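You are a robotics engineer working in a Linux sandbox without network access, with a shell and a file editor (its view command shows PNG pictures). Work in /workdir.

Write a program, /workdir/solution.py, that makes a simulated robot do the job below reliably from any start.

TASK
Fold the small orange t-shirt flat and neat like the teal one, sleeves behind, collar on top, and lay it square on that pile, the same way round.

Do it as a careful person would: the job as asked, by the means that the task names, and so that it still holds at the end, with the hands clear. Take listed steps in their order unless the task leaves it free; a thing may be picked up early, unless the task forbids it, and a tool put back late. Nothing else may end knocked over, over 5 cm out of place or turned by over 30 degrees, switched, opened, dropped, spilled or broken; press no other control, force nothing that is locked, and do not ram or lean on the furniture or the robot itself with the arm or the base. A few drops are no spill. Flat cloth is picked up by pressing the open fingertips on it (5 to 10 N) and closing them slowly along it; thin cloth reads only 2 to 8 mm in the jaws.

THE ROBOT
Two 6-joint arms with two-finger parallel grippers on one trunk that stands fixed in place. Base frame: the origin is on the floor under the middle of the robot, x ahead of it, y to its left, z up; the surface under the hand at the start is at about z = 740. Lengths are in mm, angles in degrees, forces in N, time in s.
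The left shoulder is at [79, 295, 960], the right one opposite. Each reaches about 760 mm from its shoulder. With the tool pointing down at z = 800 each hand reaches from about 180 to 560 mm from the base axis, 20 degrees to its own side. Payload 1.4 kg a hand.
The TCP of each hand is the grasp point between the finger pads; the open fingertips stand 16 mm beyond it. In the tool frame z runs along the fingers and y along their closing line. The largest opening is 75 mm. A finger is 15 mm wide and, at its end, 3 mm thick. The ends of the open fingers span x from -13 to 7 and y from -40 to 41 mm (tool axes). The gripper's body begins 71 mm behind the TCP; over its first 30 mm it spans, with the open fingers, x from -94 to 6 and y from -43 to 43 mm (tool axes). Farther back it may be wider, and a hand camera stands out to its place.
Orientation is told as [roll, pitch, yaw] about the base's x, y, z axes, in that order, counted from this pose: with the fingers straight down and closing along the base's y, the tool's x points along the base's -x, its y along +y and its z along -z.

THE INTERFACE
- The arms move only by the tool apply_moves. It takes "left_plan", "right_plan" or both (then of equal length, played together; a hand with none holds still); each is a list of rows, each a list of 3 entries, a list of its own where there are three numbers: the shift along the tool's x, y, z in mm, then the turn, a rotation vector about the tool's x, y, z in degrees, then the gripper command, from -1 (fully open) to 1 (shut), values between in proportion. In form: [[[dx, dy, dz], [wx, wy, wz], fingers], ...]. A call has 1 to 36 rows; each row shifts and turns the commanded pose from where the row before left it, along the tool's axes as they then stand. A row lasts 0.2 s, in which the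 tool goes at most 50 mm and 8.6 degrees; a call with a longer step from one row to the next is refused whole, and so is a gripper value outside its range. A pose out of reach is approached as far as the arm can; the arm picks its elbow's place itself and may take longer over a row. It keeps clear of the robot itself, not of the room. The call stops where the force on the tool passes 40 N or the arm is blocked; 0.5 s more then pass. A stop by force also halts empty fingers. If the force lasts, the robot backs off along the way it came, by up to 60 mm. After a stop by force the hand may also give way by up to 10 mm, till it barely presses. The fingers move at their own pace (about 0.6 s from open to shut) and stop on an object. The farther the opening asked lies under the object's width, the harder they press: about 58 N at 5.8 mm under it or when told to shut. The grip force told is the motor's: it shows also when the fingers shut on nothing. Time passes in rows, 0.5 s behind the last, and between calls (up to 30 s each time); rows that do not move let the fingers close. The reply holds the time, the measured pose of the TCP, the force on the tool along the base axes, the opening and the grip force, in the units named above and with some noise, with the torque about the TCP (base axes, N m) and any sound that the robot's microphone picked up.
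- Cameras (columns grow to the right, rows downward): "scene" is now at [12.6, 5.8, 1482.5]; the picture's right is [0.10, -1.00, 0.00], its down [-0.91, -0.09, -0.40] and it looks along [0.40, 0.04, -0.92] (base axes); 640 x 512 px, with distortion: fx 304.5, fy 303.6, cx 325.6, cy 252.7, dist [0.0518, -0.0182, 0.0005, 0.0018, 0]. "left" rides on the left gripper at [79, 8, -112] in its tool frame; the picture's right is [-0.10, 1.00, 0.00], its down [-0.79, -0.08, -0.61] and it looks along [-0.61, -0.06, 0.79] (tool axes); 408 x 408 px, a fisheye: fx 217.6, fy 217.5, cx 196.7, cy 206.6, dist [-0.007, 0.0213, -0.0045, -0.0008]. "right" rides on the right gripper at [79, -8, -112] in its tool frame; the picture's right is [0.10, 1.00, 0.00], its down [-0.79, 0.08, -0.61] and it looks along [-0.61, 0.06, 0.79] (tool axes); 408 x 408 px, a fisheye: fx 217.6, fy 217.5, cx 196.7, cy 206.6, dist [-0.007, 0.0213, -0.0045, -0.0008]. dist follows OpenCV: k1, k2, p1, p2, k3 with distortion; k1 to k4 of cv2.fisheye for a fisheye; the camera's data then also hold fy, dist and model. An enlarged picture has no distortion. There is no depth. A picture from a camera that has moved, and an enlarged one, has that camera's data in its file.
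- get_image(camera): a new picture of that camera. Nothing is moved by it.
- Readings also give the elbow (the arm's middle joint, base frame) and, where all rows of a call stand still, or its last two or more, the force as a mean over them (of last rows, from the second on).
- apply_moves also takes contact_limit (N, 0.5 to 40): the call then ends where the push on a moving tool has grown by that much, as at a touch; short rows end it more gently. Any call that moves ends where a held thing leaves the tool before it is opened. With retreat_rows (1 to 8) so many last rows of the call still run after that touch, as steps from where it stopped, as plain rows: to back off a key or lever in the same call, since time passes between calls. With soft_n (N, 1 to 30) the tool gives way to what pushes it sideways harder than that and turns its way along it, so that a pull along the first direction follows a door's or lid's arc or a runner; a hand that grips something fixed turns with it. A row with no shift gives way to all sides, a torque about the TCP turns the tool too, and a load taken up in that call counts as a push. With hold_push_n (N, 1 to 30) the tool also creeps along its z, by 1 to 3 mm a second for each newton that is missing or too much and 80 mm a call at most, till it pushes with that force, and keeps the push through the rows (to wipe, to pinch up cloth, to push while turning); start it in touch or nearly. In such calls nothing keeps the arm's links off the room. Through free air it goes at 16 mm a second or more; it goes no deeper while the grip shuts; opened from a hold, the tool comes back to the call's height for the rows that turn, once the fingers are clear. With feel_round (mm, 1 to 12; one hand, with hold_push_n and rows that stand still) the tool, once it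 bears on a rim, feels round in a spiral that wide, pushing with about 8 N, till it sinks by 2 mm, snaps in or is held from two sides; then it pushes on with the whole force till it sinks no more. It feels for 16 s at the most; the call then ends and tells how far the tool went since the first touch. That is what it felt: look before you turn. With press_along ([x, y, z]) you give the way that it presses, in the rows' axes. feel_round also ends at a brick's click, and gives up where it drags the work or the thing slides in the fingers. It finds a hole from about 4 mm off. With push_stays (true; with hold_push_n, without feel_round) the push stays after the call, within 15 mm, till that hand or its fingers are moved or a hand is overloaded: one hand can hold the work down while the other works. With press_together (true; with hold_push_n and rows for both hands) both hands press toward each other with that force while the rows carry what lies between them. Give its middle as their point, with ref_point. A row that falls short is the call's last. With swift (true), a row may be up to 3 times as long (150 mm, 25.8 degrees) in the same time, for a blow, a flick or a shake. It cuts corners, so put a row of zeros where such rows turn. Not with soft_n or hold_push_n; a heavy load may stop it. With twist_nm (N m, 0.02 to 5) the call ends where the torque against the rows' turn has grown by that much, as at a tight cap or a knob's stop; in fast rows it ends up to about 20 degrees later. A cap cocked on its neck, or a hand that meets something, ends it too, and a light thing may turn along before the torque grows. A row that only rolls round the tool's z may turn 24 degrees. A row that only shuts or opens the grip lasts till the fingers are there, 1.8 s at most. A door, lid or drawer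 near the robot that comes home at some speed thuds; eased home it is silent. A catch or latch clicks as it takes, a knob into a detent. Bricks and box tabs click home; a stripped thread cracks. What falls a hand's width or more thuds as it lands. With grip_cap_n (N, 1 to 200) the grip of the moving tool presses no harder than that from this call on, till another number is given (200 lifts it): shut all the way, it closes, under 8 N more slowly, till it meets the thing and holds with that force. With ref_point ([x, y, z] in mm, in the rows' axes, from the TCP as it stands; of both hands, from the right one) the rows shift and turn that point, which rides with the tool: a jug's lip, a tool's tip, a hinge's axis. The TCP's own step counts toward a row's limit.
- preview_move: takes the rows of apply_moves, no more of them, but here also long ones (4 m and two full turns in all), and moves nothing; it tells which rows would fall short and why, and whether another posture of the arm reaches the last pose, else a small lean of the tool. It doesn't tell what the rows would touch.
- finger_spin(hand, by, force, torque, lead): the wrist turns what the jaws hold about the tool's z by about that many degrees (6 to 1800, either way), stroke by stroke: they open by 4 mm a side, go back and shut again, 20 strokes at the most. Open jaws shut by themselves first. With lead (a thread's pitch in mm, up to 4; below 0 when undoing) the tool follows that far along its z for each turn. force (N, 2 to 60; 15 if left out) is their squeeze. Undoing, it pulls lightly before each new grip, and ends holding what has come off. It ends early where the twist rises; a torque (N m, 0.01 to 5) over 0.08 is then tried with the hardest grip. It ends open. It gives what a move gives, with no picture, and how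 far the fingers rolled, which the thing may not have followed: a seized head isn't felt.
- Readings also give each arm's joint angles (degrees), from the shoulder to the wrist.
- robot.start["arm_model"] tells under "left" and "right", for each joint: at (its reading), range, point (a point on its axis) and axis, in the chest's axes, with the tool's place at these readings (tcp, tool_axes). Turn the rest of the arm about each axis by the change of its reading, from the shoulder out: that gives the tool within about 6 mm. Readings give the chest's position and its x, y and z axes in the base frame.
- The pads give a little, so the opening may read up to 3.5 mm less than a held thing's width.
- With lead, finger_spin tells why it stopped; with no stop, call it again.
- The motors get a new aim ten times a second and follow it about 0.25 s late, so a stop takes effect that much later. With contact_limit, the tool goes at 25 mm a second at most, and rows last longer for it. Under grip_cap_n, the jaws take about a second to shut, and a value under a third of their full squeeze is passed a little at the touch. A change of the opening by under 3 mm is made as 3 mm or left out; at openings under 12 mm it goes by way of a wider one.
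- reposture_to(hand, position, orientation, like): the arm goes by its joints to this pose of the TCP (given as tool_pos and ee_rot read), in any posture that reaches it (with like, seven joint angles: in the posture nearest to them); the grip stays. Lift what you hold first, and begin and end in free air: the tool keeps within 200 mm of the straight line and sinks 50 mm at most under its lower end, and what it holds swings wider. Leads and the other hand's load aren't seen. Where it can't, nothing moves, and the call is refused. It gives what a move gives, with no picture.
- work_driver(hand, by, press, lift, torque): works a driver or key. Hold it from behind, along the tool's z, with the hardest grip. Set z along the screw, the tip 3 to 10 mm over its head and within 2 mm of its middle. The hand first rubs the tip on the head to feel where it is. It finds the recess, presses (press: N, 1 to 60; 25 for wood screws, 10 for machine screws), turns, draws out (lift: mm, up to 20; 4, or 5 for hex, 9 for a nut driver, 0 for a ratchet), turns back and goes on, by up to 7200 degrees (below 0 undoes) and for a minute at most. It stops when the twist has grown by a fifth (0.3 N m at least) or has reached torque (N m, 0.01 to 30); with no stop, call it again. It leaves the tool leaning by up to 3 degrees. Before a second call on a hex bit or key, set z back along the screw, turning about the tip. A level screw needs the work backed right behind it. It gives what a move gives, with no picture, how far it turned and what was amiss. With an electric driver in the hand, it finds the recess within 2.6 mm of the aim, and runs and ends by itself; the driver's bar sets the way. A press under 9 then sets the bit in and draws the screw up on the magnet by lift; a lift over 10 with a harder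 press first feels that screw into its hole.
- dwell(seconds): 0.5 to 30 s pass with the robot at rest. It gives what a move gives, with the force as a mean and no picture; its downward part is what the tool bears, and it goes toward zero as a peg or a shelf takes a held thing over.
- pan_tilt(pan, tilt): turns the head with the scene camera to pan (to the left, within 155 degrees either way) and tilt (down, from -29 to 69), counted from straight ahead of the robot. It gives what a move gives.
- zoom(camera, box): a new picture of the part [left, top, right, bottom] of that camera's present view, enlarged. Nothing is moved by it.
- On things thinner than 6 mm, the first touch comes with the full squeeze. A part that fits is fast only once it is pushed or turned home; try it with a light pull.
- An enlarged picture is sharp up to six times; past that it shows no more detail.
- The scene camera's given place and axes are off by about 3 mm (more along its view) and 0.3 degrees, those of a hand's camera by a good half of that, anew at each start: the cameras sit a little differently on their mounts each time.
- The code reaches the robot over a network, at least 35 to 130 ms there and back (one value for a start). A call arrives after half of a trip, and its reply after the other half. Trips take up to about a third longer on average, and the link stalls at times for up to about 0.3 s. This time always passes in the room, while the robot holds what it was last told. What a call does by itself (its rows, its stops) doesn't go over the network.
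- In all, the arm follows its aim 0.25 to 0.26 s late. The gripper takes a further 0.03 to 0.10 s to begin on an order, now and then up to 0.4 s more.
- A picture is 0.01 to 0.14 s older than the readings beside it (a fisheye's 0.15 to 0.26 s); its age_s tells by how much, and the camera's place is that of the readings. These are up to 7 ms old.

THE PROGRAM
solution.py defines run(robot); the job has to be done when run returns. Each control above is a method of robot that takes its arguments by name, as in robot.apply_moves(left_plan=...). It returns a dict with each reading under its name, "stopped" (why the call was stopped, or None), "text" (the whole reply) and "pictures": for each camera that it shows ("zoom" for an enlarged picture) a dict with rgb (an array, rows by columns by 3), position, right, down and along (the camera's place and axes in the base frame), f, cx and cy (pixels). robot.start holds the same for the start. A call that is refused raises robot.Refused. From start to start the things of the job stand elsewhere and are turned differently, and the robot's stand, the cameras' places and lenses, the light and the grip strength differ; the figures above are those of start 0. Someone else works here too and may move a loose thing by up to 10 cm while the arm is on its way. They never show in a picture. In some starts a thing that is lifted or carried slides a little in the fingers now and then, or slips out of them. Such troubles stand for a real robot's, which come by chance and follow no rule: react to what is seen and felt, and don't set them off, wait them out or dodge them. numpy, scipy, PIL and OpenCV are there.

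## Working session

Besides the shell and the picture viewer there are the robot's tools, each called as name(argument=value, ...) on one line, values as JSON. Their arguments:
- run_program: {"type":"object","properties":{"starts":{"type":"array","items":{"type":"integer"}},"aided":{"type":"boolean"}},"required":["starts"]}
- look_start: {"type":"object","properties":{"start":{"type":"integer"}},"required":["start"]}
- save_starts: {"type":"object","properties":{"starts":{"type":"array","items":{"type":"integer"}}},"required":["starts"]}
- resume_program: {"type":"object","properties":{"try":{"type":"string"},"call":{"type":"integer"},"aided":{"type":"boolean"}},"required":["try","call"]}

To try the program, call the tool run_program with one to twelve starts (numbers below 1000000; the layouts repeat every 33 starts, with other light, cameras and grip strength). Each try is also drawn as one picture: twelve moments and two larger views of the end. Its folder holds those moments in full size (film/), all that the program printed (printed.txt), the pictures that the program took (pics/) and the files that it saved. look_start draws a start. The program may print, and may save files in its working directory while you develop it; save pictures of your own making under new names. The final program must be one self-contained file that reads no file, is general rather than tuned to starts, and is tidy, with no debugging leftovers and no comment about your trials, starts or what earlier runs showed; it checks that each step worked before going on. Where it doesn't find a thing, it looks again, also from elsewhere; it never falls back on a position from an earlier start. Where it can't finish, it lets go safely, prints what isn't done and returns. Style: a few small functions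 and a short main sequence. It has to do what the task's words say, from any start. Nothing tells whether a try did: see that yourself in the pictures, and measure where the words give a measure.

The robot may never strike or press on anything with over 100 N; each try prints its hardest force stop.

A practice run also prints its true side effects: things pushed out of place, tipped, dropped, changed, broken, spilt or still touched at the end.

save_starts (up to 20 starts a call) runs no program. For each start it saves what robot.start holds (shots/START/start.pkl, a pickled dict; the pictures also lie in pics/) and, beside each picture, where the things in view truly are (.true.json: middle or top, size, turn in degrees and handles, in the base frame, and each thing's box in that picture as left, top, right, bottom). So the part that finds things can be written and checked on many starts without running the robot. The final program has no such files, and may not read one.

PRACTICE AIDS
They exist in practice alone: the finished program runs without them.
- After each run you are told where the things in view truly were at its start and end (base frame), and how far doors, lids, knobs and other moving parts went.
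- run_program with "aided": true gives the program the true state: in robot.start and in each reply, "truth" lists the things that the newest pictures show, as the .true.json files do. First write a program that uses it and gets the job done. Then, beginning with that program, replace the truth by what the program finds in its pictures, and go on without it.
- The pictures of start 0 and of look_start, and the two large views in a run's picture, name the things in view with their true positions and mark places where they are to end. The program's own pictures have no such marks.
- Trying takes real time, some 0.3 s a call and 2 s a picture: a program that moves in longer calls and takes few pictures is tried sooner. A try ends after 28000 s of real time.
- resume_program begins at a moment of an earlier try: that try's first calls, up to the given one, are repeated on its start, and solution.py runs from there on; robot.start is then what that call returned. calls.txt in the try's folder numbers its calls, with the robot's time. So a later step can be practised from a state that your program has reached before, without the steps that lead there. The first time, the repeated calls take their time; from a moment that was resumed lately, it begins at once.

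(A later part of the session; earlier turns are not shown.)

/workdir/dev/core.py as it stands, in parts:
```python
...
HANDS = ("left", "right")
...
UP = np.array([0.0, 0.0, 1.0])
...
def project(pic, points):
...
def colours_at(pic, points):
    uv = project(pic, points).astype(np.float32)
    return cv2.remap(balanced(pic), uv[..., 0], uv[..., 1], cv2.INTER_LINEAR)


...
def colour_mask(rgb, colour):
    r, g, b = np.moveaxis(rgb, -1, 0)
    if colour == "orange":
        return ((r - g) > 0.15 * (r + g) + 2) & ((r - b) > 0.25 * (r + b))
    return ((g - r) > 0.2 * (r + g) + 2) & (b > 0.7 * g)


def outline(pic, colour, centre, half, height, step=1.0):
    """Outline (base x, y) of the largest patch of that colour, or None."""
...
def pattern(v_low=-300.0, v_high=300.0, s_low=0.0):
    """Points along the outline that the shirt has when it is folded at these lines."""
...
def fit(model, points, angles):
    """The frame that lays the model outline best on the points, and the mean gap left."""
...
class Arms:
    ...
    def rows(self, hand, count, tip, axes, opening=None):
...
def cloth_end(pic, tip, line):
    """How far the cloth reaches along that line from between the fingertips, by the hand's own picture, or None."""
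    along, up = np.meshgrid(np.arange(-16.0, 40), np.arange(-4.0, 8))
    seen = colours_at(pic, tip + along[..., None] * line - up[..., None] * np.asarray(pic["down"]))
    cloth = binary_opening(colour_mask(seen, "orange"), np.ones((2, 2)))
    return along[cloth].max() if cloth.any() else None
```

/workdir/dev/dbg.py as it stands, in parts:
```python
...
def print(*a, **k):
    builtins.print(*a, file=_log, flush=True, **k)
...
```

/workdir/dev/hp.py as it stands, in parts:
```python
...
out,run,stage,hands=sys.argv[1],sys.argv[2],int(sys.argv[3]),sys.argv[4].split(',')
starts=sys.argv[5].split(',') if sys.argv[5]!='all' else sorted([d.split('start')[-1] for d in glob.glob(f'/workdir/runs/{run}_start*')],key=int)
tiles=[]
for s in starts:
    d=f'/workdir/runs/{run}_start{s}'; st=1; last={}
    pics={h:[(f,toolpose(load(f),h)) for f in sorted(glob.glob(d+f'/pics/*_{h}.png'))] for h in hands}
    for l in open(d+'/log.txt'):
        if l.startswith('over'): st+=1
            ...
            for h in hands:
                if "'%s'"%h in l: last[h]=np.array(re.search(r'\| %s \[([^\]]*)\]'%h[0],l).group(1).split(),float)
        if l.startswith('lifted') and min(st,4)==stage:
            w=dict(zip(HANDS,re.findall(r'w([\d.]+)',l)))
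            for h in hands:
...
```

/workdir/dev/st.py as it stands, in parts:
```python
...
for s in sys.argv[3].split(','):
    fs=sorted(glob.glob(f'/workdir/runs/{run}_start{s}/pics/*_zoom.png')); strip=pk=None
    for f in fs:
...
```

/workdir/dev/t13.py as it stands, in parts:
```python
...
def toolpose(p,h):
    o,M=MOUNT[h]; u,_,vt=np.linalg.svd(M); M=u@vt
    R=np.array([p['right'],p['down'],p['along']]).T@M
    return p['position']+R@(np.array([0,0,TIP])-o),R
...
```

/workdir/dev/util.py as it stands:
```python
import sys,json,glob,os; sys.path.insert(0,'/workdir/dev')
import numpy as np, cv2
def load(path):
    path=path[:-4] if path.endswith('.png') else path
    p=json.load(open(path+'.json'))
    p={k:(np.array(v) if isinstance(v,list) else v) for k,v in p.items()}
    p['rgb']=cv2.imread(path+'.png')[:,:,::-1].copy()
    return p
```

View /workdir/dev/a.png

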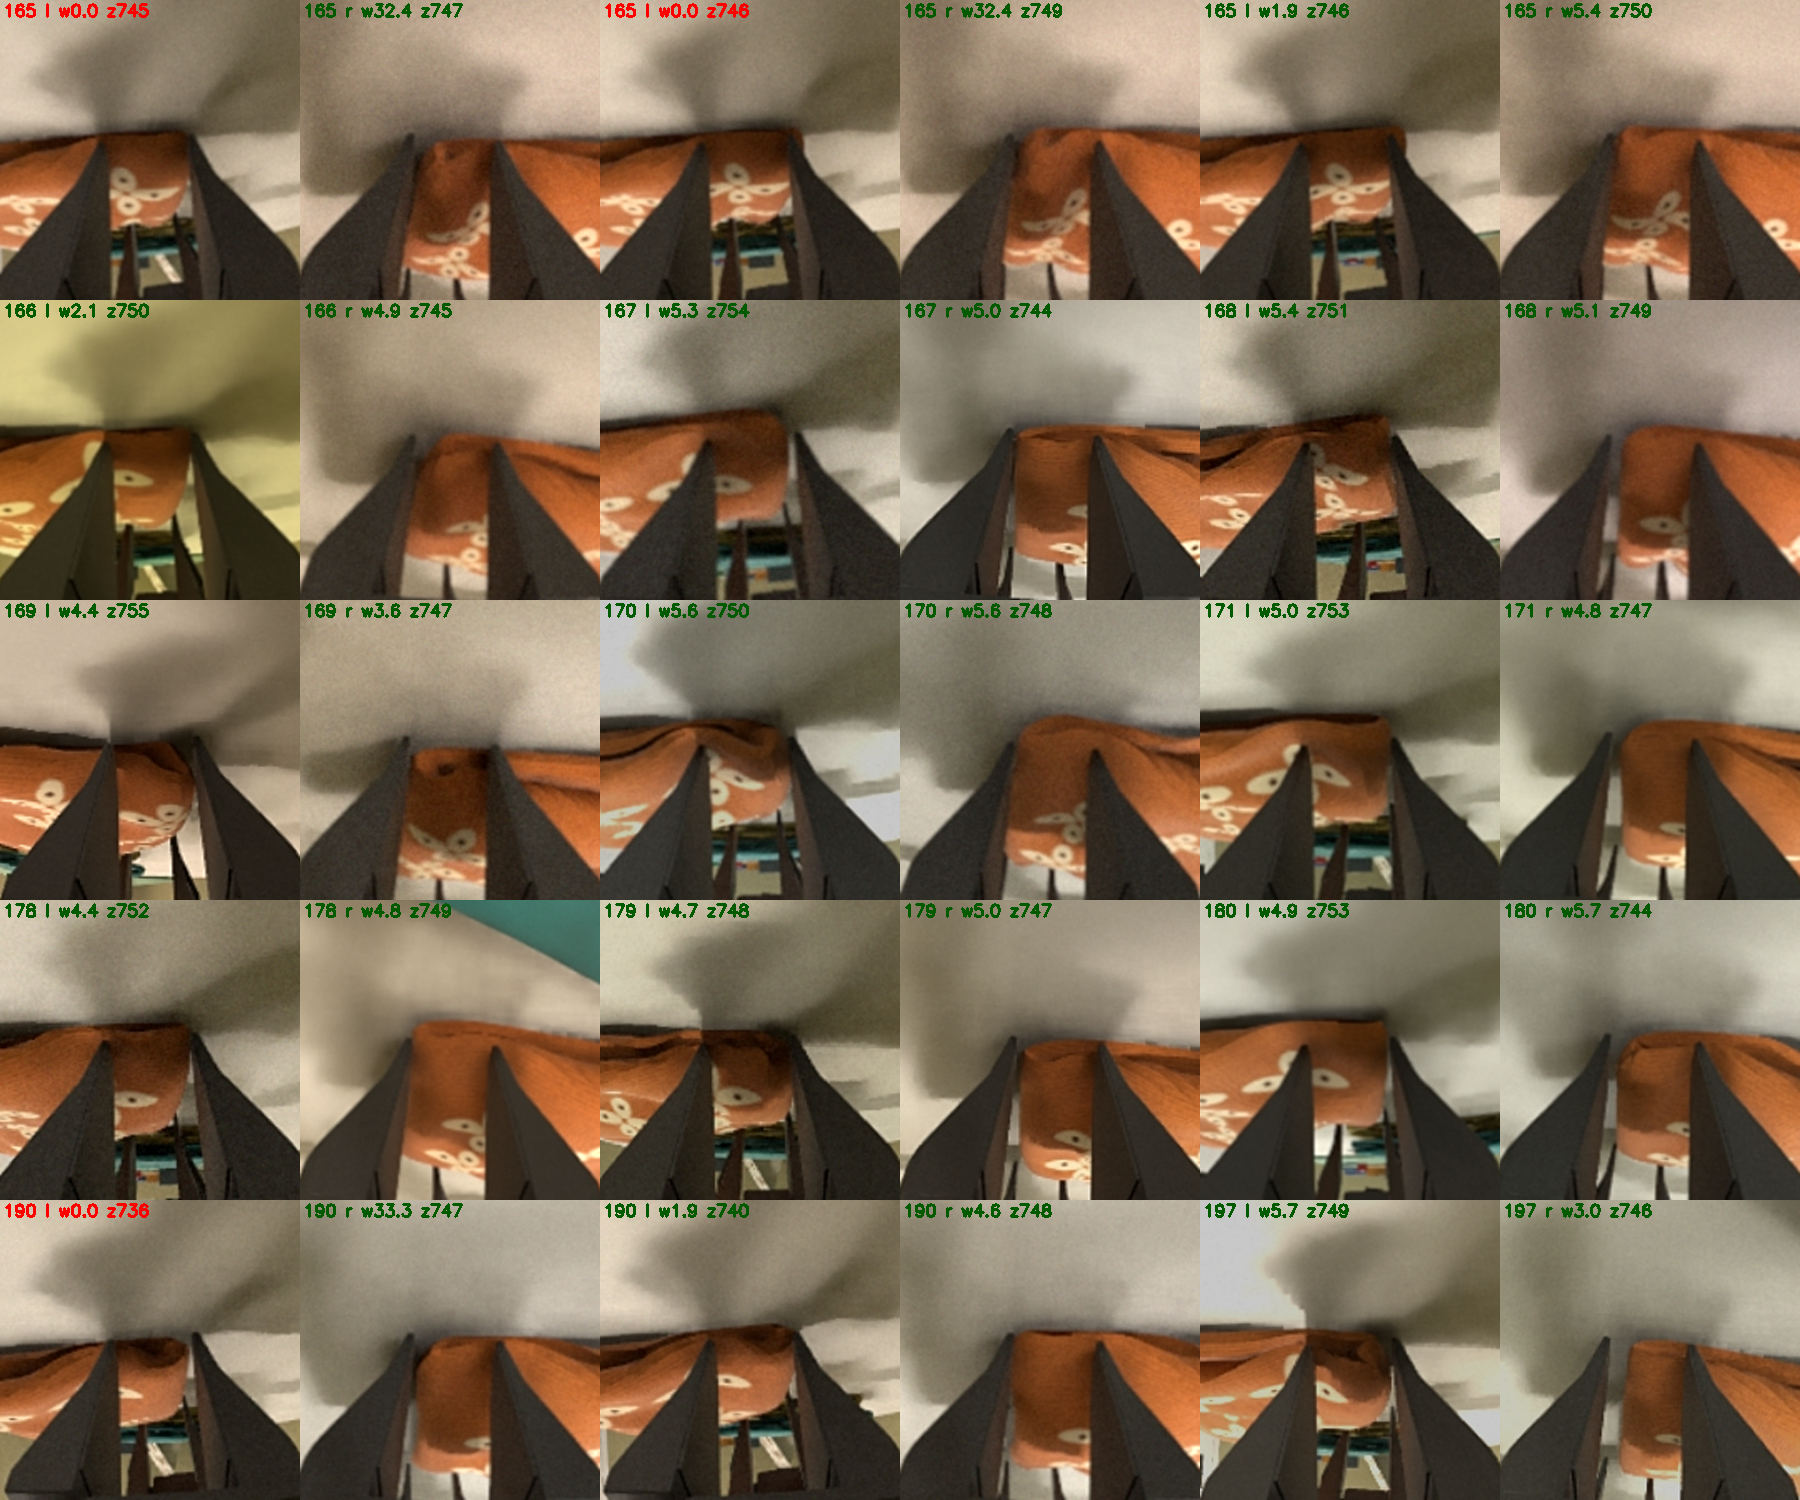

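```bash
cd /workdir/dev; cat > hp2.py <<'E'
from t13 import *
run,stage=sys.argv[1],int(sys.argv[2]); hands=HANDS
starts=sorted([d.split('start')[-1] for d in glob.glob(f'/workdir/runs/{run}_start*')],key=int)
for s in starts:
    d=f'/workdir/runs/{run}_start{s}'; st=1; seq={h:[] for h in hands}
    pics={h:[(f,toolpose(load(f),h)) for f in sorted(glob.glob(d+f'/pics/*_{h}.png'))] for h in hands}
    for l in open(d+'/log.txt'):
        if l.startswith('over'): st+=1
        if l.startswith('pressed') and min(st,4)==stage:
            for h in hands:
                if "'%s'"%h in l:
                    P=np.array(re.search(r'\| %s \[([^\]]*)\]'%h[0],l).group(1).split(),float)
                    f,(tip,R)=min(pics[h][::-1],key=lambda c:round(np.linalg.norm(c[1][0]-P)/1.5)); p=load(f)
                    line=R[:,1]*np.sign(R[0,1])
                    along,up=np.meshgrid(np.arange(-10.,3),np.arange(-10.,30))
                    c=binary_opening(colour_mask(colours_at(p,tip+along[...,None]*line-up[...,None]*p['down']),'orange'),np.ones((2,2)))
                    seq[h].append('(r%s o%.0f y%.0f z%.0f)'%(cloth_end(p,tip,line),np.median(np.where(c,up,-10).max(0)),tip[1],tip[2]))
        if l.startswith('lifted') and min(st,4)==stage:
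            w=dict(zip(HANDS,re.findall(r'w([\d.]+)',l)))
            for h in hands: print(s,h[0],'w',w[h],' '.join(seq[h]).replace('.0 ',' ')); seq[h]=[]
E
python3 hp2.py 061 4 | sort -k2,2 -s; python3 hp.py a 061 3 left,right all
```

```text
165 l w 0.0 (r11 o16 y81 z749) (r20 o11 y86 z747) (r15 o8 y90 z745)
165 l w 0.0 (r10 o15 y75 z749) (r20 o12 y78 z747) (r20 o9 y81 z746)
165 l w 1.9 (r11 o16 y64 z750) (r21 o13 y67 z748) (r22 o9 y69 z746)
166 l w 2.1 (r13 o15 y87 z753) (r16 o10 y92 z750) (r16 o10 y92 z750)
167 l w 5.3 (r8 o19 y69 z755) (r14 o18 y71 z754)
168 l w 5.4 (r16 o17 y53 z753) (r16 o15 y59 z751)
169 l w 4.4 (r17 o12 y90 z760) (r13 o3 y107 z755) (r13 o3 y99 z755)
170 l w 5.6 (r6 o14 y85 z753) (r16 o14 y89 z750)
171 l w 5.0 (r10 o17 y86 z754) (r16 o16 y89 z753)
178 l w 4.4 (r11 o16 y64 z754) (r19 o13 y70 z752) (r16 o12 y70 z752)
179 l w 4.7 (r10 o14 y73 z752) (r16 o9 y77 z748)
180 l w 4.9 (r10 o13 y80 z754) (r14 o14 y83 z753)
190 l w 0.0 (r14 o16 y85 z743) (r17 o8 y91 z739) (r15 o5 y100 z736)
190 l w 1.9 (r14 o17 y78 z744) (r17 o10 y85 z740)
197 l w 5.7 (r6 o13 y70 z753) (r14 o8 y74 z749)
165 r w 32.4 (r6 o5 y-50 z748) (r12 o5 y-53 z747)
165 r w 32.4 (r9 o9 y-56 z750) (r12 o7 y-58 z748) (r14 o9 y-59 z749)
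165 r w 5.4 (r11 o6 y-69 z748) (r15 o6 y-69 z748) (r16 o10 y-69 z750)
166 r w 4.9 (r7 o8 y-46 z745) (r10 o7 y-46 z745)
167 r w 5.0 (r17 o12 y-62 z745) (r15 o11 y-64 z744)
168 r w 5.1 (r9 o11 y-73 z750) (r12 o11 y-72 z749)
169 r w 3.6 (r16 o1 y-31 z747)
170 r w 5.6 (r11 o15 y-53 z749) (r14 o15 y-56 z748)
171 r w 4.8 (r13 o13 y-43 z747)
178 r w 4.8 (r16 o13 y-72 z749)
179 r w 5.0 (r13 o5 y-54 z747)
180 r w 5.7 (r9 o10 y-58 z746) (r13 o8 y-60 z744)
190 r w 33.3 (r13 o6 y-46 z747)
190 r w 4.6 (r16 o8 y-50 z748)
197 r w 3.0 (r9 o5 y-59 z746)
```

View /workdir/dev/a.png

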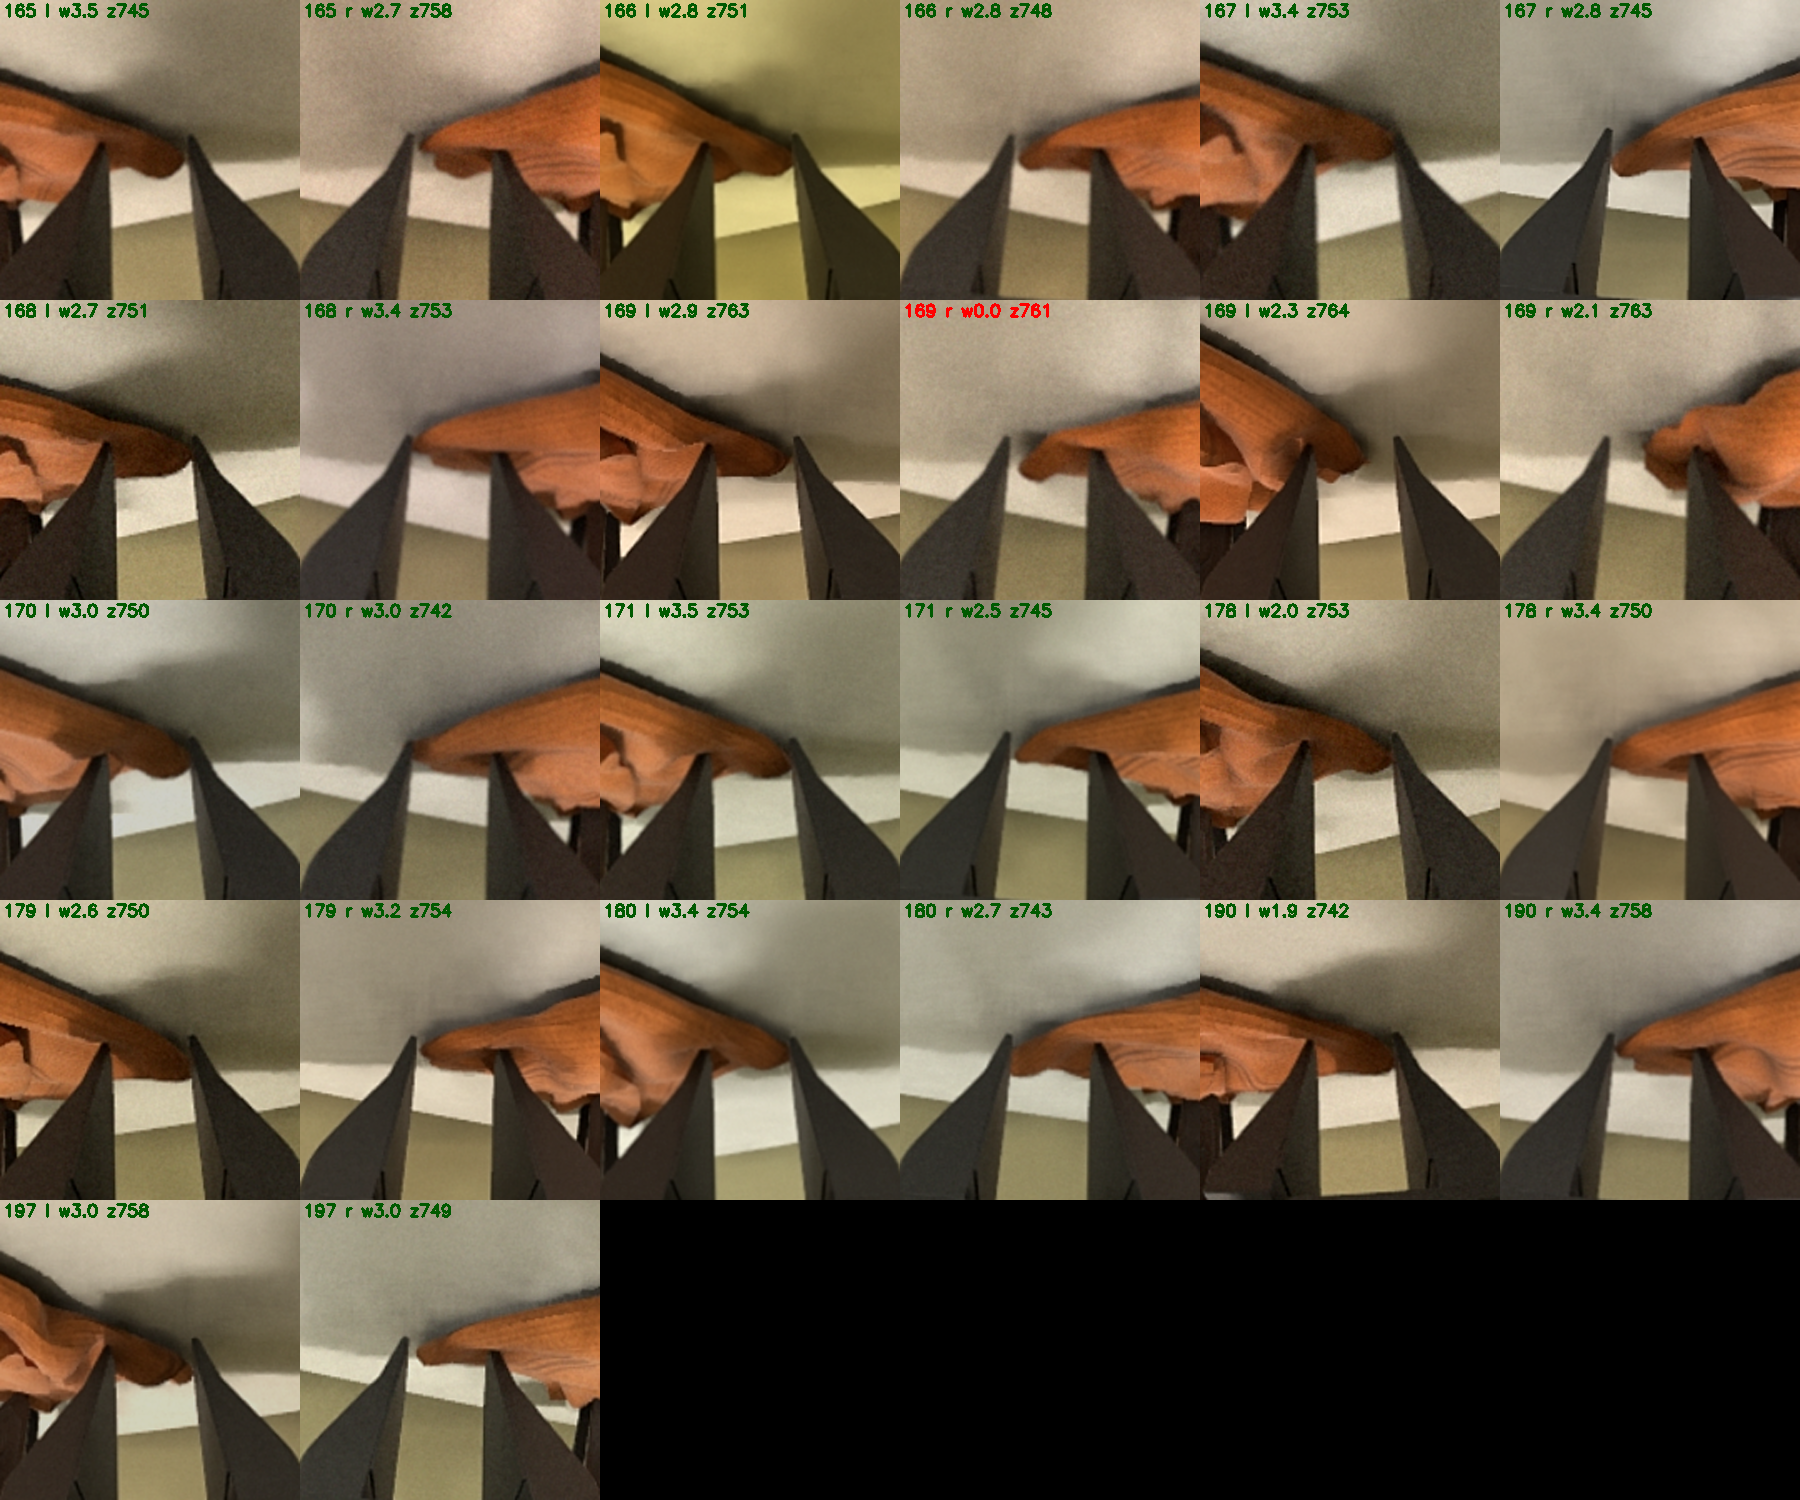

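```bash
cd /workdir/runs; grep -nE "^(push|beside|pushed|  stopped)" 061_start171/log.txt | sed -E 's/\[ +/[/g; s/ +/ /g' | cut -c1-220; awk '$2>232 && $2<262' 061_start171/calls.txt | tr '\n' ';'; grep -hE "^(beside|pushed)" 061_start1{65,70,90,97}/log.txt | sed -E 's/\[ +/[/g; s/ +/ /g' | cut -c1-200
```

```text
32:push 90.0 59 13 -53 12 open 75 z [0. 0. -1.] [0. 0. -1.] [0. 0. -1.]
33:beside t=187/925 | r [437 -399 751] e[-1 -2 1] F[-1 0 0] w74.8
34:pushed t=189/929 | r [471 -342 753] e[0 -6 3] F[-2 0 0] w74.8
36:push -90.0 9 -5 19 2 open 75 z [0.03 0.08 -1. ] [0. 0. -1.] [0. 0. -1.]
37:beside t=204/948 | r [502 -154 743] e[-1 3 -8] F[2 2 -1] w74.8
38:pushed t=206/952 | r [492 -160 744] e[-1 2 -7] F[3 1 0] w74.8
40:push 90.0 24 5 -51 5 open 75 z [0. 0. -1.] [0. 0. -1.] [0. 0. -1.]
41:beside t=220/971 | r [471 -362 748] e[-1 -3 -2] F[-1 0 0] w74.8
42:pushed t=222/974 | r [481 -340 752] e[0 -7 1] F[-3 0 1] w74.8
44:push -90.0 10 -6 18 2 open 75 z [0. 0. -1.] [0. 0. -1.] [0. 0. -1.]
45: stopped: stopped in row 6 (right hand): the force on the tool passed its limit at 40 N (the readings are from after the stop); th []
47:push -90.0 10 -5 15 2 open 75 z [0. 0. -1.] [0. 0. -1.] [0. 0. -1.]
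48:beside t=252/1006 | r [485 -148 743] e[-3 3 -7] F[2 1 0] w74.8
49:pushed t=254/1010 | r [476 -156 745] e[-1 3 -5] F[2 1 -1] w74.8
51:push 90.0 24 3 -44 5 open 75 z [0. 0. -1.] [0. 0. -1.] [0. 0. -1.]
52:beside t=269/1026 | r [474 -355 746] e[-3 0 -4] F[2 -1 0] w74.8
53:pushed t=270/1029 | r [485 -332 751] e[0 -4 1] F[-3 0 0] w74.8
64:push -90.0 51 2 27 -10 open 75 z [0. 0. -1.] [0. 0. -1.] [0. 0. -1.]
65:beside t=344/1318 | r [488 -131 744] e[-2 2 -6] F[3 2 -2] w75.0
66:pushed t=346/1335 | r [496 -184 746] e[2 8 -4] F[2 2 0] w75.0
173 233.5 s apply_moves;174 233.6 s get_image;175 234.7 s apply_moves;176 236.4 s apply_moves;177 238.0 s apply_moves;178 242.6 s apply_moves;179 243.4 s reposture_to;180 243.5 s get_image;181 243.6 s zoom;182 248.6 s apply_moves;183 248.7 s get_image;184 249.8 s apply_moves;185 252.0 s apply_moves;186 252.1 s get_image;187 253.9 s apply_moves;188 254.0 s get_image;189 255.2 s apply_moves;190 256.8 s apply_moves;191 261.5 s apply_moves;192 261.6 s get_image;193 261.7 s zoom;beside t=199/969 | r [468 -477 747] e[0 -3 -4] F[3 -1 -1] w75.1
pushed t=201/973 | r [423 -391 747] e[4 -4 -2] F[2 -2 -1] w75.1
beside t=338/1533 | r [377 -185 745] e[0 3 -4] F[1 2 -1] w75.1
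pushed t=339/1547 | r [382 -295 745] e[0 7 -3] F[0 1 -1] w75.1
beside t=228/1081 | r [434 -659 754] e[1 -5 2] F[0 0 0] w74.9
pushed t=232/1089 | r [363 -365 746] e[1 -3 -3] F[1 -1 -2] w74.9
beside t=311/1402 | r [419 -167 745] e[-2 3 -4] F[1 1 -1] w21.4
pushed t=316/1440 | r [368 -456 756] e[-3 4 1] F[-2 0 2] w21.4
beside t=331/1467 | r [532 -582 748] e[3 -5 -3] F[0 -1 0] w52.5
pushed t=333/1482 | r [489 -568 753] e[10 -8 2] F[3 -2 -1] w52.5
beside t=348/1504 | r [431 -356 753] e[4 1 4] F[0 0 0] w34.6
pushed t=350/1516 | r [441 -432 760] e[6 6 5] F[-1 2 3] w34.6
beside t=218/1081 | r [588 -570 754] e[1 -6 -2] F[-2 0 1] w27.4
pushed t=221/1088 | r [516 -355 749] e[2 -6 -2] F[3 -1 1] w27.4
beside t=327/1484 | r [444 -148 745] e[-3 4 -5] F[3 1 0] w75.0
pushed t=330/1509 | r [505 -374 753] e[-3 7 3] F[-2 2 1] w75.0
beside t=178/936 | r [277 -611 747] e[-4 -1 -3] F[0 -3 0] w74.9
pushed t=182/943 | r [350 -342 747] e[-3 -5 -1] F[1 -2 0] w74.9
beside t=257/1273 | r [442 -165 747] e[-2 1 -3] F[4 2 0] w74.9
pushed t=261/1321 | r [320 -406 747] e[-2 4 -1] F[2 0 -2] w74.9
```

```bash
cd /workdir/dev; cat > sq.py <<'E'
# usage: sq.py out run starts k : every view from the first fold to the strip, turned to the shirt's frame
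from util import *
from core import *
out,run=sys.argv[1],sys.argv[2]; k=float(sys.argv[4]); rows=[]
M=[pattern(v_high=84),pattern(-84,84)]
for s in sys.argv[3].split(','):
    row=[]
    for f in sorted(glob.glob(f'/workdir/runs/{run}_start{s}/pics/*_zoom.png')):
        p=load(f); o=outline(p,'orange',(450,0),420,6,2.0)
        if o is None or not 60000<cv2.contourArea(o.astype(np.float32))<135000: continue
        F,g=min((fit(m,o,(0,90)) for m in M),key=lambda r:r[1])
        if g>9: continue
        a,b=np.meshgrid(np.arange(460,-15,-1/k),np.arange(110,-120,-1/k),indexing='ij')
        uv=project(p,F.origin+a[...,None]*F.s+b[...,None]*F.v+6*UP).astype(np.float32)
        im=cv2.remap(p['rgb'],uv[...,0],uv[...,1],cv2.INTER_CUBIC)[...,::-1].astype(float)
        im=(im*(190/np.percentile(im,95))).clip(0,255).astype(np.uint8)
        cv2.putText(im,f'{s} {f[-12:-9]}',(3,14),0,0.5,(0,0,0),1,cv2.LINE_AA); row.append(im)
    row=row[:2]+row[-2:]; rows.append(np.hstack(row+[row[0]*0]*(4-len(row))))
while len(rows)%3: rows.append(rows[0]*0)
cv2.imwrite(out+'.png',np.vstack([np.hstack(rows[i:i+3]) for i in range(0,len(rows),3)]))
E
python3 sq.py a 061 166,168,171,178,179,190,197,167,180 0.72
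```

```text
(no output)
```

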